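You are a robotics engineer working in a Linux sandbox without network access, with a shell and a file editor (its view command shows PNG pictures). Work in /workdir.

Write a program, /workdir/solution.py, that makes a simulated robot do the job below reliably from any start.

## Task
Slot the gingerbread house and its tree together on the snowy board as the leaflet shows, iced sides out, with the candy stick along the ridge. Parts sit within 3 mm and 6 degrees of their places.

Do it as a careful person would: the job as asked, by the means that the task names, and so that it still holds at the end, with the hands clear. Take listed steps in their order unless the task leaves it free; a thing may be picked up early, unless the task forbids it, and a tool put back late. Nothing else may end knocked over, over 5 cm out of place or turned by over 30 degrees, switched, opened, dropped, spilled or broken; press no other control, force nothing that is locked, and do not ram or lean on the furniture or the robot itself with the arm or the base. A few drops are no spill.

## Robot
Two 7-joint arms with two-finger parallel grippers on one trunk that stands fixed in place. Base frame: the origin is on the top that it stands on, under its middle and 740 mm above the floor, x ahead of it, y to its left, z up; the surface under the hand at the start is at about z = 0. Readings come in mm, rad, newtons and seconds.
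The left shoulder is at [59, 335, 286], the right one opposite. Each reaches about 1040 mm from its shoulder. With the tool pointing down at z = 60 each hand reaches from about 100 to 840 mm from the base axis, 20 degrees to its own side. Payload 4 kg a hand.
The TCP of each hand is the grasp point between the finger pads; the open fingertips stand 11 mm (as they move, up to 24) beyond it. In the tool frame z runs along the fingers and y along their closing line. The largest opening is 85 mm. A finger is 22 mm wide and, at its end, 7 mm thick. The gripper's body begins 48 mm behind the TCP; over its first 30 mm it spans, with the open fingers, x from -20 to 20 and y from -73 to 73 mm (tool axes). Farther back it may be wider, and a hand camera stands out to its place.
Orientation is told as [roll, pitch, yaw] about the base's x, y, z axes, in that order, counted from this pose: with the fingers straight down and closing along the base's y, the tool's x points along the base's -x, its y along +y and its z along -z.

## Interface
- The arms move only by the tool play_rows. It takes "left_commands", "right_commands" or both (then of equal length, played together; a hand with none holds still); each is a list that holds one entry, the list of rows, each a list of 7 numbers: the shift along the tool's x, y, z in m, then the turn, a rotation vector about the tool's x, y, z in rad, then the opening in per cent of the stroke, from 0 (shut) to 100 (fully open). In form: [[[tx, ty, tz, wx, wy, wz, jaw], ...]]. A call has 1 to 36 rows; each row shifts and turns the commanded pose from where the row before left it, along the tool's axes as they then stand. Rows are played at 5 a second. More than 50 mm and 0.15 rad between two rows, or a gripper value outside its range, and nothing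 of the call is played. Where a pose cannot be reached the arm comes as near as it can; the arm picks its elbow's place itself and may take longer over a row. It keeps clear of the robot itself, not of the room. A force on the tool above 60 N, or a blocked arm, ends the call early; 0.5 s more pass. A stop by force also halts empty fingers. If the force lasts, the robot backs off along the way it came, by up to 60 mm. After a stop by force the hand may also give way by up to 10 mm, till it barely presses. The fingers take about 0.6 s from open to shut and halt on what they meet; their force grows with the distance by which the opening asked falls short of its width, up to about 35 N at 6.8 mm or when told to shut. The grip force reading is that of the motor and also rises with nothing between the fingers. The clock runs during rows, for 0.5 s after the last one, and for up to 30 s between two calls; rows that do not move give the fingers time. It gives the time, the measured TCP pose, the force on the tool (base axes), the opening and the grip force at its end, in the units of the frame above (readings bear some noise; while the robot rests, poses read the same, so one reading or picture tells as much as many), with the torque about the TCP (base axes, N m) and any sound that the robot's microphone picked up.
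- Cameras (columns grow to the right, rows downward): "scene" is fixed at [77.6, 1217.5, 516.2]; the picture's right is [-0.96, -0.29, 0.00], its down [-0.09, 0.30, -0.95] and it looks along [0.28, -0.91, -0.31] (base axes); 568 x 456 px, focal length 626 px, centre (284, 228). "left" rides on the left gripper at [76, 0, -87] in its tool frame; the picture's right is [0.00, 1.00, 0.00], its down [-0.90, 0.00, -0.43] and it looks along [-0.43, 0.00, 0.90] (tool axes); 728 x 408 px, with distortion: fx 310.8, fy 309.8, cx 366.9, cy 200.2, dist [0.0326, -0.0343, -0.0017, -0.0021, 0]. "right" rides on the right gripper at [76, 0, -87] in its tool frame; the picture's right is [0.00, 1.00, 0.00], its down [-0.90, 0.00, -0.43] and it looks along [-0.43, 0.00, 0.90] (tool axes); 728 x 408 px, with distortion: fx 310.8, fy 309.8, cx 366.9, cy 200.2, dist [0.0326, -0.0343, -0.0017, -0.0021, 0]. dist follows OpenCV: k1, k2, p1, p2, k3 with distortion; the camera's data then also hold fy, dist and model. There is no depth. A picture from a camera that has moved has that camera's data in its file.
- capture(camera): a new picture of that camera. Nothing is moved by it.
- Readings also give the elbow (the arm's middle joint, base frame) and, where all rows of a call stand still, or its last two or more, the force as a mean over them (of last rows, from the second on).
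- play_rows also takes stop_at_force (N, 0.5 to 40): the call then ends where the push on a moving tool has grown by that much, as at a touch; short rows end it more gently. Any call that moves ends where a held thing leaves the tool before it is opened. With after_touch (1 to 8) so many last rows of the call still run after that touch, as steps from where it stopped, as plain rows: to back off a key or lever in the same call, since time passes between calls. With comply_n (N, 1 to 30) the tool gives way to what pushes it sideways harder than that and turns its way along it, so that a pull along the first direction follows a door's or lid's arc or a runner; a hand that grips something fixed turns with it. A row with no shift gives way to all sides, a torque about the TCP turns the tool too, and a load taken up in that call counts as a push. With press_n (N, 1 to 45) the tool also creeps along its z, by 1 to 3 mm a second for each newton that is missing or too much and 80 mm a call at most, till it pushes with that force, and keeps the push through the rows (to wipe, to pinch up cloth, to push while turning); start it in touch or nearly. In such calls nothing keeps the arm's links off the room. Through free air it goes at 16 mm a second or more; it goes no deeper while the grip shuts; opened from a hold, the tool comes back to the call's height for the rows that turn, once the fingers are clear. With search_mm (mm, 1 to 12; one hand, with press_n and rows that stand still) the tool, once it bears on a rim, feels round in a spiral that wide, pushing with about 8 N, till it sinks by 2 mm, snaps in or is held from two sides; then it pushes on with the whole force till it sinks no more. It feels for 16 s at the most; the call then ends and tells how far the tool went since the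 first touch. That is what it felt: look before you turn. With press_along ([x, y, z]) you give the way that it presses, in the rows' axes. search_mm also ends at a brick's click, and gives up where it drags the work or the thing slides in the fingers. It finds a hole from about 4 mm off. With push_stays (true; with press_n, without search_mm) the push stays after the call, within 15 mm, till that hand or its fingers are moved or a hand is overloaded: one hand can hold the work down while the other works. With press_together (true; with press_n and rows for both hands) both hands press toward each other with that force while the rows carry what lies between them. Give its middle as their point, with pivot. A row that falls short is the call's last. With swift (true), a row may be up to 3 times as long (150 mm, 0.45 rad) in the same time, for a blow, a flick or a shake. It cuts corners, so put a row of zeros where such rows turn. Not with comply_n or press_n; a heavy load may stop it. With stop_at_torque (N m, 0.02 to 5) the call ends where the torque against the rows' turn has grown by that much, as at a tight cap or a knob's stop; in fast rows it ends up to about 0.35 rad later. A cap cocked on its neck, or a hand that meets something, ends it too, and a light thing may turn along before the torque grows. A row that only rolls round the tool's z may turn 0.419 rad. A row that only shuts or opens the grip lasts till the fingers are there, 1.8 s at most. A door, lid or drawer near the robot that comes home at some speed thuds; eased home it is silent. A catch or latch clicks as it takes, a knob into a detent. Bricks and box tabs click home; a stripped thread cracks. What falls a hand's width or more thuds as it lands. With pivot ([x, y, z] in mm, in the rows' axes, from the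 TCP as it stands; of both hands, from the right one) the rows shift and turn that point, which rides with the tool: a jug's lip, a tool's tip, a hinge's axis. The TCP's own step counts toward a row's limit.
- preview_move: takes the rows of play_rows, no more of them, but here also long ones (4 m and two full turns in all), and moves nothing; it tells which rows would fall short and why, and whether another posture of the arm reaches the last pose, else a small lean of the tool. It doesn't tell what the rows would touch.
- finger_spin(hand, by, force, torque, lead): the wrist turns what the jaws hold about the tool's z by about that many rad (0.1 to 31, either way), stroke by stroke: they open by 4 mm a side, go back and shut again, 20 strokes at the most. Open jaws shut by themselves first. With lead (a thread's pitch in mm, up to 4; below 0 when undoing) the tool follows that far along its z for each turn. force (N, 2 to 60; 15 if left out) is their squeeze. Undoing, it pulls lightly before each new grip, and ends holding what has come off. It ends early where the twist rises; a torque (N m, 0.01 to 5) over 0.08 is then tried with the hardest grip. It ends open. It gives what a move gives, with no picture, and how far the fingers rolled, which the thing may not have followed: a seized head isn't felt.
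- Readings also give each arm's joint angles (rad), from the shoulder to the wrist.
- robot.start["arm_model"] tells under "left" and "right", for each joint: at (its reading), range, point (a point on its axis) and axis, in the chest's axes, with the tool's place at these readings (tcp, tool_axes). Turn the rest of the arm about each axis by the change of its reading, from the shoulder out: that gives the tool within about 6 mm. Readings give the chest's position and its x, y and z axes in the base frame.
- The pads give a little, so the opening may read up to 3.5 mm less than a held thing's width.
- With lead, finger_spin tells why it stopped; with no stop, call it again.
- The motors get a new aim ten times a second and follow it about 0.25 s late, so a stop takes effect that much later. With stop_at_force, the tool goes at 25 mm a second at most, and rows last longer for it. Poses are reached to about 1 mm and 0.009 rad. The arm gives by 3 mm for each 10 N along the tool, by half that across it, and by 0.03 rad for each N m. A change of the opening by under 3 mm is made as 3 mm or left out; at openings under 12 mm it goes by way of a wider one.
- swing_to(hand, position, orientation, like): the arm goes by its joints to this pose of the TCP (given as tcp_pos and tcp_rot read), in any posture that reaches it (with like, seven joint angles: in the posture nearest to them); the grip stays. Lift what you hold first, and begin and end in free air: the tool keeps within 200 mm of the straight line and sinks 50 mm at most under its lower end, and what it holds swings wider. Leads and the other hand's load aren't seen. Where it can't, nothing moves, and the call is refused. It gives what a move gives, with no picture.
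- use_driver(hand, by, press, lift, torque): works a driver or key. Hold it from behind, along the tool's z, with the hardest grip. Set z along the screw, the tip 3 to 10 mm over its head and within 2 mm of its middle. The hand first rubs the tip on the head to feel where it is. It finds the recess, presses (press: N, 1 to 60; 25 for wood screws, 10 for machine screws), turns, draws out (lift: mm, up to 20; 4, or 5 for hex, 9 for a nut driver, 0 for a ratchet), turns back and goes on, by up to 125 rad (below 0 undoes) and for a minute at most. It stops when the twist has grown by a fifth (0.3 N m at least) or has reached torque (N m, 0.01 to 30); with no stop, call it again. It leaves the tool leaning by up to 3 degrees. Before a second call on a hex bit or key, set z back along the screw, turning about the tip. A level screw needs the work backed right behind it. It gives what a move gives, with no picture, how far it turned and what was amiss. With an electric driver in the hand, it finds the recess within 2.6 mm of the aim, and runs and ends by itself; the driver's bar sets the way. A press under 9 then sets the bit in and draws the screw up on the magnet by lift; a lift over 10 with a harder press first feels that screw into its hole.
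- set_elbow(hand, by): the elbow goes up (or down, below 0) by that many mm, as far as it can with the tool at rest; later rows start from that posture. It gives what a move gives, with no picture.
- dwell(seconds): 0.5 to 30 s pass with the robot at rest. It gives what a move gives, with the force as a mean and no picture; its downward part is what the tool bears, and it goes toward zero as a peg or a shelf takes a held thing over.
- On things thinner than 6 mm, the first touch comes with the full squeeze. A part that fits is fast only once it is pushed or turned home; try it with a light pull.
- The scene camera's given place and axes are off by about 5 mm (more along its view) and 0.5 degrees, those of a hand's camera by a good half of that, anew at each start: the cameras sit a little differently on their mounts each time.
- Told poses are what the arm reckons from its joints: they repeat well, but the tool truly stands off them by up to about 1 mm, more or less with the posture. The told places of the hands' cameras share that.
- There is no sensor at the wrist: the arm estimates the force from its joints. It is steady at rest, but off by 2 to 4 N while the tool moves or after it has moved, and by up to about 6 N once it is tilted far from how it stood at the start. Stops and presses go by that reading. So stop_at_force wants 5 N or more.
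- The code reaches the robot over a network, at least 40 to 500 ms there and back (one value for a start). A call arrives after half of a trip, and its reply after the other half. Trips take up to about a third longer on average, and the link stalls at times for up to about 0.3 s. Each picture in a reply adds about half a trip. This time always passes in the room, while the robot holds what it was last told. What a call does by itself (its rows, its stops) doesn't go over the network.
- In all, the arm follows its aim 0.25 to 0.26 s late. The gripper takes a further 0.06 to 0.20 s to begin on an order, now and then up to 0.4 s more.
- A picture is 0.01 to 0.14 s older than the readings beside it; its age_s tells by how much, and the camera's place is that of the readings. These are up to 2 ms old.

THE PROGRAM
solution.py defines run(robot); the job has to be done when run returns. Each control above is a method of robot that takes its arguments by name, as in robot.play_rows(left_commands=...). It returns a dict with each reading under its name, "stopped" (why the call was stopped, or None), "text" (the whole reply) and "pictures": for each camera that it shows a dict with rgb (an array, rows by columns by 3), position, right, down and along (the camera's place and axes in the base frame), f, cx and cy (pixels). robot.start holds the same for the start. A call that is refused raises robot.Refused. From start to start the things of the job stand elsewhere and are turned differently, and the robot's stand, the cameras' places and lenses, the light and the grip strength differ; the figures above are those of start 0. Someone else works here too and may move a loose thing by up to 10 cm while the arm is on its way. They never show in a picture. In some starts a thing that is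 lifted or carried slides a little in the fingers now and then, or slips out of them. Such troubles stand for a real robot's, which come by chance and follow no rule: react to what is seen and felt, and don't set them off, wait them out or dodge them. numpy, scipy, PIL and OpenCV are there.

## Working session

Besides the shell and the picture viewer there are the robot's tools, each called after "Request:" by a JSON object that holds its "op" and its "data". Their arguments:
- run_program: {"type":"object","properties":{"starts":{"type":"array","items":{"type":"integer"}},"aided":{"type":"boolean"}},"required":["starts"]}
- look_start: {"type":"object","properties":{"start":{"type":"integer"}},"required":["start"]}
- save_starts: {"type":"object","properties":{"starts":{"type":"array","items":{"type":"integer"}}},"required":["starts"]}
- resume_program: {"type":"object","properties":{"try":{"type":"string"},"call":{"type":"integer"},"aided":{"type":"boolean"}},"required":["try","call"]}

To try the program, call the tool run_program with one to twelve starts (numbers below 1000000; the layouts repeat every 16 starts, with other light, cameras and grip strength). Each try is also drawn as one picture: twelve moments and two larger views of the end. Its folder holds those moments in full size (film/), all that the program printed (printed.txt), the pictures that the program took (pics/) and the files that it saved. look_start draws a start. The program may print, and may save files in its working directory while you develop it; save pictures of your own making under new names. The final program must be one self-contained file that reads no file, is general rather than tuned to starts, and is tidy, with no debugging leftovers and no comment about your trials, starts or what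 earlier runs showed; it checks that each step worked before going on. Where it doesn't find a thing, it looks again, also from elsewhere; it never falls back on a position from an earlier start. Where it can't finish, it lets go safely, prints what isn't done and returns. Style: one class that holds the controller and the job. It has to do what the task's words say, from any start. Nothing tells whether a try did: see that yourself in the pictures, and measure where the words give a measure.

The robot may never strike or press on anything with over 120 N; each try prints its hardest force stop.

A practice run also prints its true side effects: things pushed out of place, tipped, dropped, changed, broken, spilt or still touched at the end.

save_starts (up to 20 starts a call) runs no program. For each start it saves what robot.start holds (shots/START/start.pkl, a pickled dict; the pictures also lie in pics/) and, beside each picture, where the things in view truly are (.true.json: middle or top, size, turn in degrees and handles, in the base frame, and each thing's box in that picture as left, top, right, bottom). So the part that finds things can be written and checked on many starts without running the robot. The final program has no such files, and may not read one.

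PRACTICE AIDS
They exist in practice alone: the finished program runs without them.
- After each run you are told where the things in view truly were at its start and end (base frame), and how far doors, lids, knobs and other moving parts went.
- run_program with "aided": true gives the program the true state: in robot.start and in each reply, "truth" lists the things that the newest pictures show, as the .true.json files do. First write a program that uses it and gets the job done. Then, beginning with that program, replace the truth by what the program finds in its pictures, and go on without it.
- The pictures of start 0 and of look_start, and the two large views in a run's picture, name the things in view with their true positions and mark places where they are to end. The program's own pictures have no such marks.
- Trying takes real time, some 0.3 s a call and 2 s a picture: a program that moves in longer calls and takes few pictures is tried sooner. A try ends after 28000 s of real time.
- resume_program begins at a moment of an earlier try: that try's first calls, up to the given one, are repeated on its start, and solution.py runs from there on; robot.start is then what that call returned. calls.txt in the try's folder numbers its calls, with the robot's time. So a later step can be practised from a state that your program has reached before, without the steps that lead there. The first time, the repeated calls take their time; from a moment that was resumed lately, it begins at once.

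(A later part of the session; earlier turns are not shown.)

```bash
cd /workdir; cat src/e_class.py
```

```text
# ---------------------------------------------------------------------------------- the job

PARKED = {"left": (330, 560, OVER_ALL), "right": (330, -560, OVER_ALL)}
STATIONS = [(300, 0, 15), (520, 0, 5), (500, 100, 20), (330, 150, 15), (330, -150, 15), (500, -150, 10)]
GRIP_HEIGHT = {"wall": 52, "gable": 94, "short tree": 56, "tall tree": 90.5}     # of the TCP
OPENING = {"roof": 46.0, "candy": 28.0, **dict.fromkeys(PLATES, 30.0)}
WIDTH = {"roof": 21.4, "candy": 9.0, **dict.fromkeys(PLATES, THICK)}     # in the fingers
SQUEEZES = [(0.8, 2.0), (0.9, 2.0), (0.95, 1.6), (1.0, 1.2), (1.3, 1.2), (2.0, 1.2)]    # mm, and N that will do
CONTACTS = {"wall": (8,), "gable": (60, 30), "short tree": (8,), "tall tree": (64, 32),
            "roof": (12,), "candy": (4,)}    # how far short of home a part may first catch
RESTS_ON = {"gable": ("wall", 40), "roof": ("gable", 0), "candy": ("gable", -5), "tall tree": ("short tree", 40)}
COMES_AFTER = {"gable": "wall", "roof": "gable", "candy": "roof", "tall tree": "short tree"}
BETWEEN_STOPS = ("wall", "short tree", "tall tree")
IN_HAND = {"roof": [2, 1, 4, 0.03, 0.08, 0.02], "candy": [0.5, 0.5, 2, 0.01, 0.02, 0.02],
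           **dict.fromkeys(PLATES, [0.8, 0.5, 3, 0.01, 0.015, 0.01])}
IN_PLACE = [1.5, 1.5, 0.7, 0.03, 0.03, 0.02]
NEAR_PLACE = [3, 3, 2, 0.05, 0.03, 0.03]


def standard_grips(kind):
    """Ways to hold a part: the tool's pose in the part's frame, and a cost for being awkward."""
    if kind == "roof":
        return [knob_grip(heading, lean * DEG) for heading in np.arange(12) * np.pi / 6 for lean in (0, -18, 18, -28, 28)]
    grips = []
    for heading in (0, np.pi):
        for lean in (0, -20 * DEG, 20 * DEG):
            if kind == "candy":
                holds = [(5 * abs(lean), TIP - under, cost) for under, cost in [(5.5, 0), (3, 20), (1, 60)]]
            else:
                holds = [(GRIP_HEIGHT[kind] - 12 + 10 * abs(lean), 12, 0)]
            for point, depth, cost in holds:
                grip = shift(z=point) @ turn(Z * heading) @ DOWN @ turn(Y * lean) @ shift(z=-depth)
                grips.append((grip, cost + abs(lean) * 40))
    return grips


def knob_grip(heading, lean):
    """A hold on a roof's knob with as much of it on the pads as can be, so that the roof hangs firm."""
    corner = apply(DOWN @ turn(Y * lean), np.array([-11 * np.sign(lean), 0, TIP]))
    grip = shift(3 * np.sign(lean) - corner[0], 0, THICK + 1.3 - corner[2]) @ DOWN @ turn(Y * lean)
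    return turn(Z * heading) @ grip, 20 * abs(lean) + (1 + 10 * abs(lean)) * abs(np.cos(heading))


def steered(part):
    """The pose in the hand by which a part is led home: a sagging roof gets its slope from the gables."""
    if part.kind != "roof":
        return part.in_hand
    knob, sag = shift(*apply(part.in_hand, 14 * Z)), rotation_vector(part.in_hand @ inverse(part.as_taken))[1]
    return knob @ turn(-Y * sag) @ inverse(knob) @ part.in_hand


class HouseBuilder:
    def __init__(self, robot):
        self.robot = robot
        self.now = robot.start
        self.arms = {hand: make_arm(robot.start, hand) for hand in HANDS}
        self.aim = {hand: self.tool(hand) for hand in HANDS}
        self.jaw = dict.fromkeys(HANDS, 100.0)
        self.told_mounts = {hand: inverse(self.tool(hand)) @ camera_pose(robot.start["pictures"][hand])
                            for hand in HANDS}
        self.mounts = dict(self.told_mounts)
        self.calibrated = set()
        self.parked = set()
        self.board = None
        self.parts = []
        self.held = None
        self.upset = set()
        self.failures = dict.fromkeys(PLACES, 0)

    # ------------------------------------------------------------------------------ moving

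    def tool(self, hand):
        rolled = turn(Rotation.from_euler("xyz", self.now[hand + "_tcp_rot"]).as_rotvec())
        return shift(*self.now[hand + "_tcp_pos"]) @ rolled @ DOWN

    def joints(self, hand):
        return np.array(self.now[hand + "_joint angles"])

    def rows(self, hand, steps):
        """Rows from the hand's aim through steps of (pose, opening or None, longest shift)."""
        rows = []
        for goal, opening, stride in steps:
            if opening is not None:
                self.jaw[hand] = min(100.0, opening / 0.85)
            start, whole = self.aim[hand], difference(self.aim[hand], goal)
            count = int(np.ceil(max(norm(whole[:3]) / stride, norm(whole[3:]) / ROW_TURN, 0.5)))
            for k in range(1, count + 1):
                pose = start @ offset(whole * k / count)
                row = difference(self.aim[hand], pose) * np.repeat([0.001, 1], 3)
                rows.append((np.round(row, 7).tolist() + [self.jaw[hand]], pose))
                self.aim[hand] = pose
        return rows

    def play(self, steps, **options):
        """Plays the steps of one or both hands, and tells whether they ran to their end."""
        rows = {hand: self.rows(hand, steps[hand]) for hand in steps}
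        length = max(map(len, rows.values()))
        for hand, own in rows.items():
            own += [([0.0] * 6 + [self.jaw[hand]], self.aim[hand])] * (length - len(own))
        for first in range(0, length, 36):
            commands = {hand + "_commands": [[row for row, _ in own[first:first + 36]]]
                        for hand, own in rows.items()}
            self.now = self.robot.play_rows(**commands, **options)
            if self.now["stopped"]:
                for hand in rows:
                    self.aim[hand] = self.tool(hand)
                return False
        arrived = True
        for hand in rows:
            miss = difference(self.aim[hand], self.tool(hand))
            near = norm(miss[:3]) < 4 and norm(miss[3:]) < 0.03
            if not (options and near):
                self.aim[hand] = self.aim[hand] @ offset(miss * (0.25 if near else 1))
            arrived &= near
        return arrived

    def ceiling(self, hand, poses):
        """The greatest height at which the arm still reaches each of these tool poses."""
        shoulder = self.arms[hand].shoulder
        wrist = poses[..., :3, 3] - WRIST * poses[..., :3, 2] - shoulder
        return poses[..., 2, 3] - wrist[..., 2] + np.sqrt(np.maximum(REACH ** 2 - norm(wrist[..., :2]) ** 2, 0))

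    def within_reach(self, hand, pose):
        """The pose, drawn in toward the shoulder if the arm would not reach it."""
        inward = unit((self.arms[hand].shoulder - pose[:3, 3]) * [1, 1, 0])
        poses = np.array([shift(*inward * step) @ pose for step in range(0, 400, 10)])
        return poses[np.argmax(self.ceiling(hand, poses) > pose[2, 3] + 5)]

    def strain(self, hand, joints, points, poses):
        """A cost for each posture: for joints near their ends, a low arm and the robot in the way."""
        arm = self.arms[hand]
        margin = np.minimum(joints - arm.limits[:, 0], arm.limits[:, 1] - joints)
        cost = (np.maximum(1 - margin / 0.3, 0) ** 2 * [10, 10, 10, 25, 10, 20, 6]).sum(1)
        cost += 8 * np.maximum(1 - abs(joints[:, 5]) / 0.3, 0)
        links = np.stack([points[:, 2], points[:, 3], (points[:, 3] + points[:, 5]) / 2], 1)
        cost += np.maximum(345 - points[:, 2, 2], 0) + np.maximum(345 - points[:, 3, 2], 0)
        balls = np.array([(0, 0, -10, 30), (82, 0, -101, 26), (0, 0, -90, 60), (0, 0, -170, 60), (0, 0, -290, 52)])
        centres = np.concatenate([balls[:, :3] @ poses[:, :3, :3].transpose(0, 2, 1)
                                  + poses[:, None, :3, 3], links], 1)
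        radii = np.r_[balls[:, 3], 48, 48, 48]
        other = HANDS[1 - HANDS.index(hand)]
        foot = self.arms[other].shoulder * [1, 1, 0]
        rods = [(0 * Z, 100 * Z, 50), (100 * Z, np.array([-190, 0, 850]), 20),
                (foot, foot + 700 * Z, 55), (np.array(PARKED[other]), np.array(PARKED[other]) + WRIST * Z, 90)]
        gap = np.min([segment_distance(centres, a, b) - radii - r for a, b, r in rods], (0, 2))
        own = segment_distance(centres[:, :5], arm.shoulder * [1, 1, 0], arm.shoulder) - radii[:5] - 52
        return cost + (np.maximum(35 - np.minimum(gap, own.min(1)), 0) / 5) ** 2

    def rehearse(self, hand, paths, counts):
        """Costs (about seconds) of many paths of tool coordinates, so many steps to each leg."""
        joints = np.tile(self.joints(hand), (len(paths), 1))
        cost = np.zeros(len(paths))
        for leg, count in enumerate(counts):
            start, span = paths[:, leg], paths[:, leg + 1] - paths[:, leg]
            cost += np.maximum(norm(span[:, :3]) / ROW_SHIFT, norm(span[:, 3:]) / ROW_TURN) / 5
            worst = np.zeros(len(paths))
            for k in range(1, count + 1):
                goals = tool_poses(start + span * k / count)
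                joints, miss, points = follow(self.arms[hand], joints, goals, 4 if k == count else 2)
                worst = np.maximum(worst, self.strain(hand, joints, points, goals))
            cost += worst + 5000 * np.maximum(miss - 0.005, 0)
        return cost

    @staticmethod
    def windings(start, goal):
        """The goal's coordinates, for turning there from the start one way round or the other."""
        angles = wrap(goal[5] - start[5]) + np.array([0, -2 * np.pi, 2 * np.pi])
        return [np.r_[goal[:5], start[5] + angle] for angle in angles if abs(angle) < 7]

    def easiest(self, hand, tours):
        """Of several tours through as many tool poses, the one that is easiest on the arm."""
        paths, owners = [], []
        for tour in tours:
            own = [[tool_coordinates(self.aim[hand])]]
            for pose in tour:
                own = [path + [end] for path in own for end in self.windings(path[-1], tool_coordinates(pose))]
            paths += own
            owners += [tour] * len(own)
        return owners[np.argmin(self.rehearse(hand, np.array(paths), [6] * len(tours[0])))]

    def things(self):
        return [thing for thing in [self.board] + self.parts if thing and thing is not self.held]

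    def clear_heights(self, hand, poses):
        """For each tool pose, the height at which the hand and its load pass over what is there."""
        balls = hand_balls(self.jaw[hand] * 0.85)
        if self.held:
            rim = apply(self.held.in_hand, SHAPES[self.held.kind][0].edges[::4, 0])
            balls = np.vstack([balls, np.c_[rim, np.zeros(len(rim))]])
        reach = balls[:, :3] @ poses[:, :3, :3].transpose(0, 2, 1)
        spots = reach[..., :2] + poses[:, None, :2, 3]
        ground = np.full(spots.shape[:2], 24.0)
        for thing in self.things():
            hull = apply(thing.pose, HULLS[thing.kind])
            middle, size, angle = cv2.minAreaRect(hull[:, :2].astype(np.float32))
            local = abs((spots - middle) @ turn(Z * angle * DEG)[:2, :2]) - np.array(size) / 2
            over = norm(np.maximum(local, 0)) < balls[:, 3] + 22
            ground[over] = np.maximum(ground[over], hull[:, 2].max())
        return (ground + balls[:, 3] - reach[..., 2]).max(1) + 14

    def route(self, hand, goal, height=0.0):
        """Steps that take the hand to a pose, over all that stands between."""
        first = tool_coordinates(self.aim[hand])
        ends = self.windings(first, tool_coordinates(goal))
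        last = ends[np.argmin(self.rehearse(hand, np.array([[first, end] for end in ends]), [10]))]
        span = last - first
        count = int(max(norm(span[:2]) / ROW_SHIFT, norm(span[3:]) / ROW_TURN)) + 1
        fine = tool_poses(first + span * np.linspace(0, 1, 3 * count + 1)[:, None])
        need = np.maximum(self.clear_heights(hand, fine), np.minimum(height, self.ceiling(hand, fine)))
        need = np.maximum(need, np.minimum(fine[:, 2, 3], self.ceiling(hand, fine)))
        need = np.minimum(np.maximum.accumulate(need), np.maximum.accumulate(need[::-1])[::-1])
        need = np.maximum(need, np.maximum(np.r_[need[1:], 0], np.r_[0, need[:-1]]) - 8)
        poses = [at_height(pose, z) for pose, z in zip(fine[::3], need[::3])]
        if need[0] < first[2] + 10:
            poses = poses[1:]
        if need[-1] < last[2] + 10:
            poses = poses[:-1]
        return [(pose, None, ROW_SHIFT + 1.5) for pose in poses + [goal]]

    def travel(self, hand, goal, opening=None):
        """Moves through free air; tells whether the hand got there."""
        steps = self.route(hand, goal, OVER_ALL * (hand in self.parked))
        self.parked.discard(hand)
        steps[0] = (steps[0][0], opening, steps[0][2])
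        if self.play({hand: steps}):
            return True
        return not self.now["stopped"] and self.play({hand: [(goal, None, ROW_SHIFT)]})

    def parking(self, hand):
        """The steps to the hand's place of rest, where it keeps its heading relative to the arm."""
        shoulder, here = self.arms[hand].shoulder, tool_coordinates(self.aim[hand])
        bearings = [np.arctan2(*(np.array(spot[:2]) - shoulder[:2])[::-1]) for spot in (here, PARKED[hand])]
        heading = here[5] + wrap(bearings[1] - bearings[0])
        return self.route(hand, tool_poses(np.r_[PARKED[hand], 0, 0, heading]), height=OVER_ALL)

    def make_way_for(self, hand):
        other = HANDS[1 - HANDS.index(hand)]
        if other not in self.parked:
            self.play({other: self.parking(other)})
            self.parked.add(other)

    def unwind(self, hand, goal):
        """Swings an arm that would reach a pose badly, high up, into an easy posture over it."""
        arm, here = self.arms[hand], tool_coordinates(self.aim[hand])
        direct = np.array([[here, self.windings(here, tool_coordinates(goal))[0]]])
        joints = self.joints(hand)
        if self.rehearse(hand, direct, [10])[0] < 14 and (joints[1] > 0 or abs(joints[0]) < 1.5):
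            return
        top = min(OVER_ALL + 60, self.ceiling(hand, self.aim[hand]))
        self.play({hand: [(at_height(self.aim[hand], max(top, here[2])), None, ROW_SHIFT)]})
        goal = at_height(goal, OVER_ALL + 60)
        seeds = np.array([(base, 0.3, 0, 1.6, 0, 1.3, roll) for base in (-2, -1, 0, 1, 2) for roll in (-2, 0, 2)])
        goals = np.tile(goal, (len(seeds), 1, 1))
        joints, miss, points = follow(arm, seeds, goals, 30)
        cost = self.strain(hand, joints, points, goals) + 5000 * miss + 10 * abs(joints[:, 2])
        try:
            self.now = self.robot.swing_to(
                hand=hand, position=goal[:3, 3].tolist(),
                orientation=Rotation.from_matrix((goal @ DOWN)[:3, :3]).as_euler("xyz").tolist(),
                like=np.clip(joints[np.argmin(cost)], *arm.limits.T).tolist())
        except self.robot.Refused:
            return
        self.aim[hand] = self.tool(hand)

    # ------------------------------------------------------------------------------ planning

    def hand_gap(self, pose, opening, part):
        """The least distance of the hand, at this pose, from the table and all things but one."""
        balls = hand_balls(opening)
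        centres = apply(pose, balls[:, :3])
        gaps = [distance_to(SHAPES[thing.kind][:2], thing.pose, centres) for thing in self.things()
                if thing is not part and norm(thing.pose[:3, 3] - pose[:3, 3]) < 300]
        return (np.min(gaps + [centres[:, 2]], 0) - balls[:, 3]).min()

    def open_places(self, kind):
        taken = [part.place for part in self.parts if part.kind == kind]
        return [index for index in range(len(PLACES[kind])) if index not in taken]

    def choose(self, kind):
        """The easiest way to take a loose part of this kind to a place, minding the part after it."""
        loose = [part for part in self.parts if part.kind == kind and part.place is None]
        places, plans = self.open_places(kind), []
        for hand in HANDS:
            here, own, paths = tool_coordinates(self.aim[hand]), [], []
            for part in loose:
                for grip, awkward in standard_grips(kind):
                    pick = part.pose @ grip
                    if self.ceiling(hand, pick) <= pick[2, 3]:
                        continue
                    for place in places:
                        for way in EITHER_WAY[kind]:
                            put = self.board.pose @ PLACES[kind][place] @ way @ grip
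                            if self.ceiling(hand, put) <= put[2, 3]:
                                continue
                            cost = awkward + 6 * (hand in self.parked) + 5 * (kind == "roof" and put[2, 0] < 0)
                            for there in self.windings(here, tool_coordinates(pick)):
                                for home in self.windings(there, tool_coordinates(put)):
                                    up = [np.r_[spot[:2], spot[2] + 100, spot[3:]] for spot in (there, home)]
                                    paths.append([here, up[0], there, up[0], up[1], home])
                                    own.append(Record(hand=hand, part=part, grip=grip, place=place, way=way,
                                                      pick=pick, put=put, cost=cost))
            if own:
                for plan, cost in zip(own, self.rehearse(hand, np.array(paths), [6, 1, 1, 6, 1])):
                    plan.cost += cost
            plans += own
        best = {}
        for plan in sorted(plans, key=lambda plan: plan.cost):
            key = (id(plan.part), plan.place)
            if key not in best and plan.cost < 400 and min(
                    self.hand_gap(pose, OPENING[kind], plan.part) for pose in (plan.pick, plan.put)) > -1.5:
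                best[key] = plan

        def with_next(plan):
            rest = [other.cost for other in best.values()
                    if other.part is not plan.part and other.place != plan.place]
            return plan.cost + 0.95 * min(rest, default=500)

        return min(best.values(), key=with_next, default=None)
```

```bash
cd /workdir; cat src/f_job.py
```

```text
    # ------------------------------------------------------------------------------ looking

    def wait(self, seconds=0.5):
        self.now = self.robot.dwell(seconds=seconds)

    def look(self, *hands):
        """New views from these hands, once they are at rest."""
        self.wait()
        return [make_view(self.robot.capture(camera=hand)["pictures"][hand], hand, self.tool(hand),
                          self.mounts[hand], self.now[hand + "_opening"]) for hand in hands]

    def placed(self, kind=None):
        return [part for part in self.parts if part.place is not None and kind in (None, part.kind)]

    def follow_board(self, views, calibrate=False):
        """Updates the pose of the board with all that stands on it; if asked, the cameras' mounts too."""
        load, mounts = [self.held] * bool(self.held), dict(self.mounts)
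        group = [Record(**vars(thing)) for thing in [self.board] + self.placed()]
        whole = group[0]
        fit(views, group, ON_TABLE, load, (8, 4, 3))
        for other in find(["board"], views, load) if whole.support < 0.65 else []:
            if other.support > whole.support:
                flipped = other.pose[:3, 0] @ whole.pose[:3, 0] < 0
                carry(group, on_table(other.pose) @ turn(Z * np.pi * flipped))
                fit(views, group, ON_TABLE, load, (8, 4, 3))
        alone = Record(**vars(whole))
        if calibrate:
            fit(views, [alone], ON_TABLE, group[1:] + load, (10, 5, 3, 3), mounts)
        else:
            fit(views, [alone], np.divide(ON_TABLE, 4), group[1:] + load, (4, 3))
        if is_seen(alone) and alone.shown > 80:
            whole, self.mounts = alone, mounts
        if is_seen(whole):
            carry([self.board] + self.placed(), on_table(whole.pose))
            self.board.support = whole.support
        for view in views:
            view.pose = view.tool @ self.mounts[view.hand]
        return is_seen(whole)

    def besides(self, part):
        return [other for other in self.things() if other is not part]

    def take_stock(self, views, thorough=False):
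        """Checks what is known against the views and seeks the rest; tells whether all is known."""
        if self.board is None:
            for board in find(["board"], views, []):
                board.pose = on_table(board.pose)
                if right_way_round(views, board, []):
                    self.board = board
        if self.board is None:
            return False
        self.follow_board(views, calibrate=not self.calibrated)
        for part in sorted(self.parts, key=lambda part: -list(PLACES).index(part.kind)):
            if part.place is None or part.kind not in [COMES_AFTER.get(other.kind) for other in self.placed()]:
                self.recheck(views, part)
        self.parts += find([kind for kind in self.missing() if kind not in self.upset], views, self.things())
        if self.upset or thorough:
            self.parts += find(self.missing(), views, self.things(), fallen=True)
        for part in self.parts:
            part.facing_known = part.facing_known or right_way_round(views, part, self.besides(part))
        self.upset &= set(self.missing())
        return not self.missing() and all(part.facing_known for part in self.parts)

    def recheck(self, views, part):
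        """Measures a known part again: one off its place counts as loose, one that is gone is forgotten."""
        if part.place is not None and self.sits(views, part):
            return
        probe = Record(**vars(part))
        if measure(views, probe, part.spread, self.besides(part)):
            part.pose = probe.pose
            if part.place is not None and not self.is_home(part, part.place, 1 + (self.failures[part.kind] > 1)):
                part.place = None
        elif probe.shown > 60 and (part.place is None or probe.support < 0.35):
            self.forget(part, upset=part.spread is not AS_IT_CAME)

    def sits(self, views, part):
        """Whether the views plainly show a part well within its place."""
        probe = Record(**vars(part))
        measure(views, probe, IN_PLACE, self.besides(part), (6, 3, 3))
        if probe.shown < 30 or probe.support < 0.6 or not self.is_home(probe, part.place, slack=0.8):
            return False
        part.pose, part.support = probe.pose, probe.support
        return True

    def forget(self, part, upset):
        self.parts = [other for other in self.parts if other is not part]
        if upset:
            self.upset.add(part.kind)

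    def missing(self):
        return [kind for kind in PLACES
                for _ in PLACES[kind][sum(part.kind == kind for part in self.parts):]]

    def survey(self):
        """Looks over the table, from as many stations as it takes to know where everything is."""
        views = []
        for count, (x, y, lean) in enumerate(STATIONS, 1):
            steps = {}
            for hand in sorted(HANDS, key=lambda hand: hand in self.parked):
                spot = shift(x, y + (200 if hand == "left" else -200), OVER_ALL)
                poses = [[spot @ turn(Z * heading) @ turn(Y * lean * DEG) @ DOWN] for heading in (0, -0.4, 0.4)]
                goal = self.easiest(hand, poses)[0]
                if count == 1:
                    self.unwind(hand, goal)
                steps[hand] = self.route(hand, goal, height=OVER_ALL)
                steps[hand][-1] = (goal, 85.0, ROW_SHIFT + 1.5)
                if self.parked and hand not in self.parked:
                    self.play({hand: steps.pop(hand)})
            self.play(steps)
            self.parked.clear()
            views += self.look(*HANDS)
            if count > 1 and self.take_stock(views, thorough=count > 3):
                return

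    def look_round(self, hand, spot):
        """Views of a spot of the table from three sides."""
        tours = []
        for first in np.arange(8) * np.pi / 4:
            for sense in (1, -1):
                poses = tool_poses(np.array([np.r_[spot[:2], 0, 0, 0, first + sense * k * 80 * DEG] for k in range(3)]))
                heights = np.maximum((195, 240, 195), self.clear_heights(hand, poses))
                tours.append([self.within_reach(hand, at_height(pose, z)) for pose, z in zip(poses, heights)])
        views = []
        for pose in self.easiest(hand, tours):
            self.travel(hand, pose, None if self.held else 85.0)
            views += self.look(hand)
        return views

    def calibrate(self, hand):
        """Learns from the board how the hand's camera sits."""
        if hand not in self.calibrated:
            self.mounts[hand] = self.told_mounts[hand]
            views = self.look_round(hand, self.board.pose[:, 3])
            if self.follow_board(views, calibrate=True) and (self.placed() or right_way_round(views, self.board, [])):
                self.calibrated.add(hand)
        return hand in self.calibrated

    # ------------------------------------------------------------------------------ taking

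    def hover(self, hand, pose, height):
        """The pose backed off along the fingers to that height, or as far as the arm reaches."""
        backs = np.linspace(max(height - pose[2, 3], 0) / max(-pose[2, 2], 0.6), 0, 20)
        poses = np.array([pose @ shift(z=-back) for back in backs])
        return poses[np.argmax(self.ceiling(hand, poses) > poses[:, 2, 3])]

    def close_in(self, hand, part, grip, opening):
        """Comes down over a part, and measures it from several sides on the way."""
        high = self.hover(hand, part.pose @ grip, 195)
        sides = [shift(*high[:3, 3]) @ turn(Z * angle) @ shift(*-high[:3, 3]) @ high for angle in (-0.9, 0.9)]
        tours = [[side] for side in sides] if part.spread is AS_IT_CAME else [sides, sides[::-1]]
        views, probe, others = [], Record(**vars(part)), self.besides(part)
        for pose in self.easiest(hand, [tour + [high] for tour in tours])[:-1]:
            self.travel(hand, pose, opening)
            views += self.look(hand)
        if not measure(views, probe, part.spread, others) or norm(middle_of(probe) - middle_of(part)) > 14:
            return False
        part.pose = probe.pose
        top = apply(part.pose, HULLS[part.kind])[:, 2].max()
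        self.travel(hand, self.hover(hand, part.pose @ grip, max(top + TIP + 14, 85)))
        last = self.look(hand)
        if not measure(views + last, part, part.spread, others, (6, 3, 3)):
            return False
        probe.pose = part.pose
        part.facing_known = right_way_round(views + last, part, others) or part.facing_known
        if not part.facing_known or part.pose[:3, 1] @ probe.pose[:3, 1] < 0:
            return False
        fit(last, [probe], [0.01] * 3 + [1e-4] * 3, others, (3,))
        return probe.shown < 30 or probe.support > 0.35

    def squeeze(self, hand, width):
        """Shuts the fingers a little farther each time till they feel a part: a hard grip dents it."""
        here = self.aim[hand]
        for under, enough in SQUEEZES:
            self.play({hand: [(here, width + 4, 5), (here, width - under, 5), (here, None, 5)]})
            if self.now[hand + "_opening"] > width + 1 or self.now[hand + "_grip_force"] < enough:
                self.wait()
            if self.now[hand + "_grip_force"] >= enough:
                return self.now[hand + "_opening"] < width + 2.5
        return False

    def holds(self, hand):
        return self.now[hand + "_grip_force"] > 0.9

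    def let_go(self, hand, opening):
        """Opens the fingers where they are, and draws them back."""
        here, self.held = self.aim[hand], None
        self.play({hand: [(here, opening, 5), (here, None, 5)]})
        for _ in range(4):
            if self.now[hand + "_opening"] > opening - 3:
                break
            self.wait()
        self.play({hand: [(here @ shift(z=-30), None, 15), (shift(z=20) @ here @ shift(z=-45), None, 30)]})

    def take(self, plan):
        hand, part = plan.hand, plan.part
        if not self.close_in(hand, part, plan.grip, OPENING[part.kind]):
            return False
        pick = part.pose @ plan.grip
        self.play({hand: [(pick, None, 5)]}, stop_at_force=8)
        if norm(difference(pick, self.tool(hand))[:3]) > 4 or not self.squeeze(hand, WIDTH[part.kind]):
            self.let_go(hand, OPENING[part.kind])
            return False
        part.in_hand = inverse(self.tool(hand)) @ part.pose
        part.in_hand[1, 3] -= apply(part.in_hand, apply(plan.grip, 15 * Z))[1]
        part.as_taken, part.came_from, self.held = part.in_hand, part.pose, part
        return True

    # ------------------------------------------------------------------------------ putting

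    def look_at_load(self, hand):
        """New views, with the held part measured in them; none if the part is gone."""
        part, views = self.held, self.look(hand)
        tool, tries = self.tool(hand), []
        for slide in (0,) if part.kind in PLATES else (0, 4, 8):
            tries.append(Record(kind=part.kind, pose=shift(z=-slide) @ tool @ part.as_taken))
            fit(views, tries[-1:], IN_HAND[part.kind])
            tries[-1].support -= slide / 200
        best = max(tries, key=lambda one: one.support)
        part.support = best.support
        if best.support > 0.3:
            part.in_hand = inverse(tool) @ best.pose
        part.pose = tool @ part.in_hand
        return views if best.support > 0.6 or self.holds(hand) else []

    def nominal(self, kind, place):
        return self.board.pose @ PLACES[kind][place]

    def home(self, plan):
        """Where the part is to go: its place, shifted to suit the parts that it slots onto."""
        home = self.nominal(plan.part.kind, plan.place) @ plan.way
        kind, height = RESTS_ON.get(plan.part.kind, ("", 0))
        joints, moves = [], []
        for support in self.placed(kind):
            nominal = self.nominal(kind, support.place)
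            local = apply(inverse(nominal) @ home, height * Z) * [1, 0, 1]
            joints.append(apply(nominal, local))
            moves.append((apply(support.pose, local) - joints[-1]) * [1, 1, 0])
        if not joints:
            return home
        middle, span = np.mean(joints, 0), joints[-1] - joints[0]
        angle = cross2(span, moves[-1] - moves[0]) / (span @ span + 1)
        return shift(*middle + np.mean(moves, 0)) @ turn(Z * angle) @ shift(*-middle) @ home

    def is_home(self, part, place, slack=1.0):
        """Whether a part sits within 3 mm and 6 degrees of a place."""
        for way in EITHER_WAY[part.kind]:
            miss = difference(self.nominal(part.kind, place) @ way @ shift(*MIDDLE[part.kind]),
                              part.pose @ shift(*MIDDLE[part.kind]))
            angle = norm(miss[4:]) if part.kind == "candy" else norm(miss[3:])
            if part.kind in PLATES:              # one end that rides on a stop tips it only a little
                angle = max(angle, 3 * abs(miss[4]))
            if norm(miss[:3]) < 3 * slack and angle < 6 * DEG * slack:
                return True
        return False

    def draw_out(self, hand):
        """Lifts the held part a little, straight out of where it stands."""
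        way = self.held.pose[:3, 2] if self.held.pose[2, 2] > 0.7 else Z
        self.play({hand: [(shift(*way * 22) @ self.aim[hand], None, 11)]})

    def bring(self, plan, must_see_board):
        """Carries the held part to just short of its place, watching it and the board."""
        hand, part = plan.hand, plan.part
        top = max([apply(other.pose, HULLS[other.kind])[:, 2].max() for other in self.placed()], default=0)
        for over in (True, False):
            home = self.home(plan)
            goal = home @ shift(z=CONTACTS[part.kind][0] + 13)
            if over:
                goal = shift(z=max(top + 14 - apply(goal, HULLS[part.kind])[:, 2].min(), 25)) @ goal
            self.travel(hand, goal @ inverse(steered(part)))
            seen = [] if self.now["stopped"] else self.look_at_load(hand)
            if not seen or not (self.follow_board(seen) or not (over and must_see_board)):
                return False
            if norm(difference(home, self.home(plan))[:3]) > 8:
                return False
        for support in self.placed(RESTS_ON.get(part.kind, ("",))[0]):
            fit(seen, [support], IN_PLACE, self.things() + [part], (4, 3))
        return True

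    def slot_in(self, plan):
        """Slides the held part home, slowly where it may catch, and stops when it meets a push."""
        hand, part = plan.hand, plan.part
        contacts, home, end = CONTACTS[part.kind], self.home(plan), -2.0
        if part.kind == "candy":                 # the fingertips under it would meet the roofs
            end = max(-apply(inverse(part.in_hand), np.array([(-11, 0, TIP), (11, 0, TIP)]))[:, 2].min() - 1, 0)

        def at(short, aside=0.0):
            return home @ shift(aside, 0, short) @ inverse(steered(part))

        steps = [(at(contacts[0] + 10), None, 5)] * 2
        for contact in contacts:
            steps += [(at(contact + 3), None, 5), (at(max(contact - 3, end)), None, 3)]
        if part.kind in BETWEEN_STOPS:           # a shuffle lets an end drop off a stop that it lands on
            steps += [(at(5), None, 5)] + [(at(4 - k, 1.4 * (-1) ** k), None, 1.6) for k in range(4)]
        steps += [(at(3), None, 5)] * (part.kind in ("gable", "roof")) + [(at(end), None, 2)]
        self.play({hand: steps}, stop_at_force=7)
        views = self.look_at_load(hand)
        if not views:
            return False
        self.follow_board(views)
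        miss = difference(self.home(plan), part.pose)
        return norm(miss[:2]) < 5 and miss[2] < {"roof": 3, "candy": end + 4}.get(part.kind, 7)

    def put(self, plan):
        """Brings the held part to its place and lets it go there; a part that is lost is sought again."""
        hand, part = plan.hand, plan.part
        for attempt in range(4):
            self.draw_out(hand)
            board_known = attempt > 0 and self.follow_board(self.look_round(hand, self.board.pose[:, 3]))
            if self.holds(hand) and self.bring(plan, not board_known) and self.slot_in(plan):
                break
            if not self.holds(hand):
                self.held = None
                self.forget(part, upset=True)
                return False
        else:
            self.put_back(hand)
            return False
        self.let_go(hand, OPENING[part.kind])
        part.place, part.spread = plan.place, NEAR_PLACE
        part.pose = self.nominal(part.kind, plan.place) @ (plan.way if part.kind == "roof" else np.eye(4))
        return self.check(hand, part)

    def put_back(self, hand):
        """Sets the held part down where it was taken from."""
        part = self.held
        self.draw_out(hand)
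        down = part.came_from @ inverse(part.in_hand)
        self.travel(hand, shift(z=25) @ down)
        self.play({hand: [(down, None, 3)]}, stop_at_force=7)
        part.pose = self.tool(hand) @ part.in_hand
        self.let_go(hand, OPENING[part.kind])

    def check(self, hand, part):
        """Looks at a part just placed from the side, and from all round unless it plainly sits."""
        middle = middle_of(part)
        heading = np.arctan2(part.pose[1, 0], part.pose[0, 0])
        sides = [[tool_poses(np.r_[middle[:2], 175, 0, 0, heading + angle]) @ shift(50 * (part.kind in PLATES))]
                 for angle in (-1.3, 1.3, np.pi - 1.3, np.pi + 1.3)]
        self.travel(hand, self.within_reach(hand, self.easiest(hand, sides)[0]), 60.0)
        views = self.look(hand)
        if not (self.follow_board(views) and self.sits(views, part)):
            self.take_stock(self.look_round(hand, middle))
        return any(other is part for other in self.placed())

    # ------------------------------------------------------------------------------ the whole

    def next_plan(self):
        for kind in PLACES:
            ready = kind not in COMES_AFTER or not self.open_places(COMES_AFTER[kind])
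            plan = ready and self.open_places(kind) and self.failures[kind] < 4 and self.choose(kind)
            if plan:
                return plan
        return None

    def undone(self):
        return [kind for kind in PLACES for _ in self.open_places(kind)]

    def build(self):
        self.survey()
        for _ in range(2):
            hand = None
            while self.board and (plan := self.next_plan()):
                hand = plan.hand
                self.make_way_for(hand)
                if not (self.calibrate(hand) and self.take(plan) and self.put(plan)):
                    self.failures[plan.part.kind] += 1
                    if not self.take_stock(self.look_round(hand, self.aim[hand][:, 3])):
                        self.survey()
            if hand and not self.undone():
                self.take_stock(self.look_round(hand, self.board.pose[:, 3]))
            if not self.undone():
                break
            self.survey()
        for hand in HANDS:
            self.make_way_for(hand)
        print("Not in place: " + ", ".join(self.undone()) if self.undone() else "The house and its tree are built.")


def run(robot):
    HouseBuilder(robot).build()
```

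```bash
cd /workdir; cat dev/logged.py dev/fake.py dev/show.py dev/score.py /tmp/ed.py /tmp/tr.sh /tmp/t8.py /tmp/t10.py; ls runs | tail -30; nproc
```

```text
# ---- development only: logs pictures, and compares with the truth when there is one
import pickle, time, sys, traceback
NAMES={'snowy cake board':'board','gingerbread side wall':'wall','gingerbread gable':'gable','gingerbread roof':'roof','short biscuit tree':'short tree','tall biscuit tree':'tall tree','candy stick':'candy'}
LOG=[]; OUT=[]
def note(*a): OUT.append(' '.join(map(str,a)))
def r1(v): return np.round(v,1).tolist()
class Spy:
    def __init__(s,robot): s.r=robot; s.start=robot.start; s.Refused=robot.Refused; s.truth=[]; s.n=0; s.pics={}
    def __getattr__(s,name):
        def call(**kw):
            r=getattr(s.r,name)(**kw); s.n+=name!='preview_move'
            if name=='capture': s.pics[kw['camera']]=(r['pictures'][kw['camera']],r.get('truth',[]),s.n)
            else:
                extra=[l for l in r['text'].split('\n') if ':' not in l or any(w in l for w in ('sound','short','reach','thud'))]
                if r['stopped'] or extra: note('   !',s.n,r['t'],r['stopped'],str(extra)[:300])
            return r
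        return call
class Logged(HouseBuilder):
    def look(self,*hands):
        views=super().look(*hands); tag=sys._getframe(1).f_code.co_name
        if tag=='look_at_load': tag=sys._getframe(3).f_code.co_name
        for v in views:
            p,truth,n=self.robot.pics[v.hand]; q=dict(p); q['rgb']=cv2.imencode('.png',p['rgb'])[1]
            LOG.append(dict(tag=tag,call=n,hand=v.hand,pic=q,truth=truth,tool=v.tool,opening=self.now[v.hand+'_opening'],t=self.now['t'],mount=self.mounts[v.hand].copy(),
                            held=self.held and dict(vars(self.held)),things=[dict(vars(t)) for t in self.things()]))
        self.truth=[t for v in views for t in self.robot.pics[v.hand][1]]
        return views
    def err(self,part):
        T=[t for t in self.truth if NAMES.get(t['name'])==part.kind]
        s=f"{part.kind} s{getattr(part,'support',0):.2f}"
        if not T: return s
        m=middle_of(part)+4*Z*(part.kind=='board'); t=min(T,key=lambda t:norm(m-t['centre']))
        return s+f" err{r1(part.pose[:3,:3].T@(m-t['centre']))} tilt{t['tilt']}"
    def off(self,part,place):
        return r1(min((difference(self.nominal(part.kind,place)@w@shift(*MIDDLE[part.kind]),part.pose@shift(*MIDDLE[part.kind]))*[1,1,1,57,57,57] for w in EITHER_WAY[part.kind]),key=norm))
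def traced(name,after):
    def method(self,*a,**k):
        r=getattr(HouseBuilder,name)(self,*a,**k)
        try: note(self.robot.n,round(self.now['t'],1),name,r if isinstance(r,(bool,np.bool_)) else '',after(self,r,*a))
        except Exception as e: note(name,'log error',repr(e))
        return r
    if hasattr(HouseBuilder,name): setattr(Logged,name,method)
traced('take_stock',lambda s,r,*a:'; '.join(s.err(p)+'F'*(getattr(p,'spread',0) is ANY_WAY) for p in s.things() if getattr(p,'place',None) is None)+f' missing {s.missing()}')
traced('calibrate',lambda s,r,h:f"{h} {r1(s.mounts[h][:3,3])} {s.err(s.board)}" if sum(' calibrate True '+h in l for l in OUT)==0 else '')
traced('next_plan',lambda s,r:r and f"{r.part.kind} {r.hand} place {r.place} cost {r.cost:.0f} grip {r1(tool_coordinates(r.grip)*[1,1,1,57,57,57])}")
traced('close_in',lambda s,r,h,p,*a:s.err(p))
traced('squeeze',lambda s,r,h,*a:f"{s.now[h+'_opening']} {s.now[h+'_grip_force']}N")
traced('look_at_load',lambda s,r,h:f"{s.err(s.held)} moved{r1(difference(s.held.as_taken,s.held.in_hand)*[1,1,1,57,57,57])} o{s.now[h+'_opening']}")
traced('bring',lambda s,r,p,*a:s.err(s.board)+f" corr{r1(difference(s.nominal(p.part.kind,p.place)@p.way,s.home(p))*[1,1,1,57,57,57])}")
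traced('slot_in',lambda s,r,p:f"off{s.off(p.part,p.place)} f{s.now[p.hand+'_ft_force']}")
traced('check',lambda s,r,h,p:s.err(p)+f" place {p.place} off{min((s.off(p,i) for i in range(len(PLACES[p.kind]))),key=norm)}")
def run(robot):
    b=Logged(Spy(robot))
    try: b.build()
    except Exception: print(traceback.format_exc()[-900:])
    finally:
        pickle.dump(LOG,open('log.pkl','wb')); open('trace.txt','w').write('\n'.join(OUT)+'\n')
# kinematic stand-in for the robot: checks plans offline (truth only)
import sys,pickle,json,numpy as np
sys.path.insert(0,'/workdir/dev')
from data import *
import os
S=load('a_head','b_shapes','c_vision','c_search','d_arm','e_class',*[f[:-3] for f in sorted(os.listdir('/workdir/src')) if f[0]>'e' and f.endswith('.py')])
class Fake:
    Refused=ValueError
    def __init__(s,n):
        s.start,s.truth=shots(n); s.now=dict(s.start); s.arms={h:S.make_arm(s.start,h) for h in S.HANDS}
        s.q={h:np.array(s.start[h+'_joint angles']) for h in S.HANDS}; s.cmd={h:S.forward(s.arms[h],s.q[h][None])[0][0] for h in S.HANDS}
        s.worst={}; s.tag=''; s.b=None
        t=([t for t in s.truth if 'leaflet' in t['name']]+[dict(centre=[250,-210,0],yaw=136,size=[420,193,265])])[0]; s.leaf=S.shift(*t['centre'][:2])@S.turn(S.Z*t['yaw']*S.DEG); w,d,h=t['size']
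        bd=[t for t in s.truth if 'snowy' in t['name']][0]; g=np.sign(S.apply(S.inverse(s.leaf),np.array(bd['centre']))[1])
        o=[(g*d/2,0),(-g*d/2,h),(-g*d/2,0)]; o=o if g>0 else o[::-1]
        s.lshape=[S.prism(o,w,S.turn(S.Z*np.pi/2)@S.UPRIGHT,spacing=200)]
    def low(s,key,v,info=''):
        if v<s.worst.get(key,(1e9,))[0]: s.worst[key]=(round(float(v),2),s.tag,info)
    def rep(s):
        s.now=dict(s.now); s.now['text']=''
        for h in S.HANDS:
            T=S.forward(s.arms[h],s.q[h][None])[0][0]
            s.now[h+'_tcp_pos']=T[:3,3].round(1).tolist(); s.now[h+'_tcp_rot']=S.Rotation.from_matrix((T@S.DOWN)[:3,:3]).as_euler('xyz').tolist(); s.now[h+'_joint angles']=s.q[h].tolist()
        return s.now
    def play_rows(s,**kw):
        for h in S.HANDS:
            if h+'_commands' in kw:
                rows=kw[h+'_commands'][0]; assert len(rows)<=36
                for r in rows:
                    assert S.norm(np.array(r[:3]))<=0.05 and S.norm(np.array(r[3:6]))<=0.15,r
                    s.cmd[h]=s.cmd[h]@S.offset(np.array(r[:6])*np.repeat([1000,1],3))
                    q,m,p=S.follow(s.arms[h],s.q[h][None],s.cmd[h][None],5); s.q[h]=q[0]
                    mm=np.minimum(q[0]-s.arms[h].limits[:,0],s.arms[h].limits[:,1]-q[0])
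                    s.low('joint',mm.min(),f'{h[0]}{mm.argmin()+1}'); s.low('miss',-m[0])
                    B=S.hand_balls(r[6]*.85); c=S.apply(s.cmd[h],B[:,:3]); rad=B[:,3]
                    links=np.array([p[0,3]*(1-k)+p[0,5]*k for k in np.linspace(0,1,6)]); c=np.vstack([c,links]); rad=np.r_[rad,[50]*6]
                    if s.b.held and h==s.b.busy: e=S.apply(s.cmd[h]@s.b.held.in_hand,S.HULLS[s.b.held.kind]); c=np.vstack([c,e]); rad=np.r_[rad,np.zeros(len(e))]
                    s.low('leaf',(S.distance_to(s.lshape,s.leaf,c)-rad).min())
                s.now[h+'_opening']=rows[-1][6]*.85+.7; s.now[h+'_grip_force']=3*(rows[-1][6]<26)
        s.now['t']+=len(rows)*.2+.7; return s.rep()
    def swing_to(s,hand,position,orientation,like):
        s.cmd[hand]=S.shift(*position)@S.turn(S.Rotation.from_euler('xyz',orientation).as_rotvec())@S.DOWN
        s.q[hand]=S.follow(s.arms[hand],np.array([like]),s.cmd[hand][None],9)[0][0]; return s.rep()
    def dwell(s,seconds): s.now['t']+=seconds+.2; return s.rep()
def sees(views,thing,*a,**k): thing.support=1; thing.shown=99; return True
S.right_way_round=lambda *a:True; S.measure=sees; S.fit=lambda views,things,*a,**k:[sees(0,t) for t in things]
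class B(S.HouseBuilder):
    busy=None; plans=None
    def look(s,*hands): s.wait(); s.robot.now['t']+=.3; return [None]
    def follow_board(s,*a,**k): return True
    def take_stock(s,views,thorough=False):
        if s.board is None:
            T=true_things(S,s.robot.truth)
            for t in T: t.place=None; t.facing_known=True; t.spread=S.AS_IT_CAME
            s.board=[t for t in T if t.kind=='board'][0]; s.parts=[t for t in T if t.kind!='board']
        return len(views)>=s.stations
    def next_plan(s):
        p=super().next_plan()
        if p: s.busy=p.hand; s.plans.append(f"{p.hand[0]}{p.cost:.0f}/{np.degrees(np.hypot(*S.tool_coordinates(p.grip)[3:5])):.0f}"); s.robot.tag=p.part.kind
        return p
if __name__=='__main__':
    import io,contextlib
    for n in map(int,sys.argv[2:]):
        f=Fake(n); b=f.b=B(f); b.plans=[]; b.stations=int(sys.argv[1]); o=io.StringIO()
        with contextlib.redirect_stdout(o): b.build()
        print(n,'t',round(f.now['t']),f.worst,' '.join(b.plans),o.getvalue().strip()[:60].replace('The house and its tree are built.',''))
# show.py run call[:x0,y0,x1,y1[:scale]] ... [-m]  -> /tmp/v.png ; -m draws the model as it was believed
import sys,pickle,cv2,numpy as np
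sys.path.insert(0,'/workdir/dev')
from data import load,true_things,shots
import os
S=load('a_head','b_shapes','c_vision','c_search','d_arm','e_class',*[f[:-3] for f in sorted(os.listdir('/workdir/src')) if f[0]>'e' and f.endswith('.py')])
np.set_printoptions(precision=2,suppress=True,linewidth=170)
def logs(r): return pickle.load(open(f'/workdir/runs/{r}/log.pkl','rb'))
def V(l,mount=None):
    p=dict(l['pic']); p['rgb']=cv2.imdecode(p['rgb'],1)
    v=S.make_view(p,l['hand'],l['tool'],l['mount'] if mount is None else mount,l['opening']); v.rgb=p['rgb']; return v
def things(l):
    T=[S.Record(**t) for t in l['things']]
    if l['held']: h=S.Record(**l['held']); h.pose=l['tool']@h.in_hand; T.append(h)
    return T
def draw(v,things,scale=2,crop=None,gain=1):
    im=cv2.resize(v.rgb,None,fx=scale,fy=scale,interpolation=cv2.INTER_CUBIC)
    im=(255*(im/255.)**(1/gain)).astype(np.uint8)
    for t in things:
        e=S.visible_edges(v,t,[o for o in things if o is not t])
        if not len(e): continue
        p=(S.project(v,S.apply(t.pose,e[:,:3]))[0]+.5)*scale-.5
        for q,k in zip(p,e[:,9]): cv2.circle(im,tuple((q*16).round().astype(int).tolist()),14,{1:(0,255,255),0:(255,255,0),-1:(0,0,255)}[int(k)],-1,cv2.LINE_AA,4)
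    if crop: im=im[crop[1]*scale:crop[3]*scale,crop[0]*scale:crop[2]*scale]
    return im
def sheet(ims,cols=2,name='/tmp/v.png'):
    h=max(i.shape[0] for i in ims); w=max(i.shape[1] for i in ims)
    ims=[np.pad(i,((0,h-i.shape[0]),(0,w-i.shape[1]),(0,0))) for i in ims]; cols=min(cols,len(ims))
    ims+=[ims[0]*0]*(-len(ims)%cols)
    cv2.imwrite(name,np.vstack([np.hstack(ims[i:i+cols]) for i in range(0,len(ims),cols)])[...,::-1])
if __name__=='__main__':
    ims=[]
    for a in sys.argv[1:]:
        if '_start' in a: L=logs(a); continue
        if a=='-m': continue
        a=a.split(':'); l=[l for l in L if l['call']<=int(a[0])][-1]
        ims.append(draw(V(l),things(l) if '-m' in sys.argv else [],int(a[2]) if len(a)>2 else 1,list(map(int,a[1].split(','))) if len(a)>1 else None,1.3))
    sheet(ims)
# true offsets of the parts from their places at the end of aided runs
import sys; sys.path.insert(0,'/workdir/dev')
from show import *
def final(r):
    L=logs(r); T={}
    for l in L:
        for k in set(t['name'] for t in l['truth']):
            own=[t for t in l['truth'] if t['name']==k]
            if len(own)>=len(T.get(k,[])): T[k]=own
    T=true_things(S,[t for o in T.values() for t in o]); B=[t for t in T if t.kind=='board'][0].pose; out=[]
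    for t in T:
        if t.kind=='board': continue
        m=np.array(t.t['centre']); ds=[S.apply(S.inverse(B@P),m)-S.MIDDLE[t.kind] for P in S.PLACES[t.kind]]
        i=int(np.argmin(S.norm(np.array(ds)))); out.append((t.kind,i,ds[i]))
    return sorted(out,key=lambda o:(list(S.PLACES).index(o[0]),o[1]))
if __name__=='__main__':
    A={}
    for r in sys.argv[1:]:
        F=final(r); print(r,' '.join(f"{k[0]}{i}:{S.norm(d):.1f}" for k,i,d in F))
        for k,i,d in F:
            if S.norm(d)<4: A.setdefault((k,i),[]).append(d)
    for k,d in A.items(): print(k,len(d),np.mean(d,0),np.std(d,0))
def sub(path, old, new, count=1):
    s=open(path).read()
    assert old in s, (path, old[:60])
    open(path,'w').write(s.replace(old,new,count))
def cut(path, start, end, new):
    s=open(path).read(); i=s.index(start); j=s.index(end,i)
    open(path,'w').write(s[:i]+new+s[j:])
a='src/a_head.py'; b='src/b_shapes.py'; e='src/e_class.py'; f='src/f_job.py'; c='src/c_search.py'; v='src/c_vision.py'; d='src/d_arm.py'
#!/bin/sh
# usage: tr.sh run from to  -> compact trace
awk -v a=${2:-0} -v b=${3:-9999} '{n=($1=="!")?$2:$1} n>=a && n<=b' /workdir/runs/$1/trace.txt | grep -v -E "calibrate True *$" | sed -e 's/, /,/g; s/tilt0//g; s/-0\.0/0/g; s/0\.0/0/g' | cut -c1-${4:-170}
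import sys; sys.path.insert(0,'/workdir/dev')
from show import *
import time
def builder(l,n):
    st,_=shots(n%16); b=S.HouseBuilder(S.Record(start=st)); T=things(l)
    for t in T:
        t.facing_known=True
        if hasattr(t,'spread'): t.spread={8:S.AS_IT_CAME if t.spread[2]<1 else S.ANY_WAY,3:S.NEAR_PLACE}[t.spread[0]]
    b.board=T[0]; b.parts=T[1:]; b.held=T[-1] if l['held'] else None; b.mounts[l['hand']]=l['mount']; b.calibrated={l['hand']}
    return b
if __name__=='__main__':
  for n in map(int,sys.argv[1:]):
    L=logs(f'012_start{n}'); out=[]
    for l in L:
        if l['held'] and 100<l['call']<210:
            b=builder(l,n); v=[V(l)]; p0=b.board.pose; t0=time.time(); ok=b.follow_board(v); d=S.difference(p0,b.board.pose)
            s=f"{l['call']}{l['tag'][0]}:{b.board.support:.2f}/{S.norm(d[:2]):.1f}" if ok else f"{l['call']}{l['tag'][0]}:FAIL"
            if l['tag']=='check':
                P=sorted(b.placed(),key=lambda p:S.norm(S.middle_of(p)[:2]-l['tool'][:2,3]))
                s+=' '+''.join('+-'[not b.sits(v,p)]+p.kind[0] for p in P[:3])
            out.append(s)
    print(n,' | '.join(out),round(time.time()-t0,2))
import sys; sys.path.insert(0,'/workdir/dev'); sys.path.insert(0,'/tmp')
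from show import *
from t8 import builder
# single views: group support at reference pose, board alone, for tight priors
for r in sys.argv[1:]:
    L=logs(r); ref=[l for l in L if l['tag']=='close_in'][0]['things'][0]['pose']; out=[]
    for l in L:
        if l['tag'] in('put','check','bring','slot_in') or l['held']:
            if l['tag']=='look_round' or l['call']>270: continue
            b=builder(l,int(r.split('start')[1])); v=[V(l)]; load=[b.held]*bool(b.held)
            s=f"{l['call']}{(l['held'] or {'kind':'-'})['kind'][0]}"
            for alone in (0,1):
                g=[S.Record(**vars(t)) for t in [b.board]+b.placed()]; S.carry(g,ref)
                sp=[.25,.25,.01,1e-4,1e-4,.0005]
                if alone: S.fit(v,g[:1],sp,g[1:]+load,(5,3))
                else: S.fit(v,g,sp,load,(5,3))
                d=S.difference(ref,g[0].pose); s+=f" {g[0].shown}/{g[0].support:.2f}({d[0]:.1f},{d[1]:.1f},{d[5]*57:.1f})"
            out.append(s)
    print(r); print('\n'.join(' | '.join(out[i:i+3]) for i in range(0,len(out),3)))
006_start3
006_start5
006_start6
007_start5
008_start3
008_start7
008_start9
009_start0
009_start2
009_start8
010_start2
010_start7
010_start8
011_start2
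011_start3
011_start8
011_start9
012_start16
012_start17
012_start18
012_start19
012_start20
012_start21
012_start22
012_start23
013_start16
013_start17
014_start24
014_start28
014_start29
2
```

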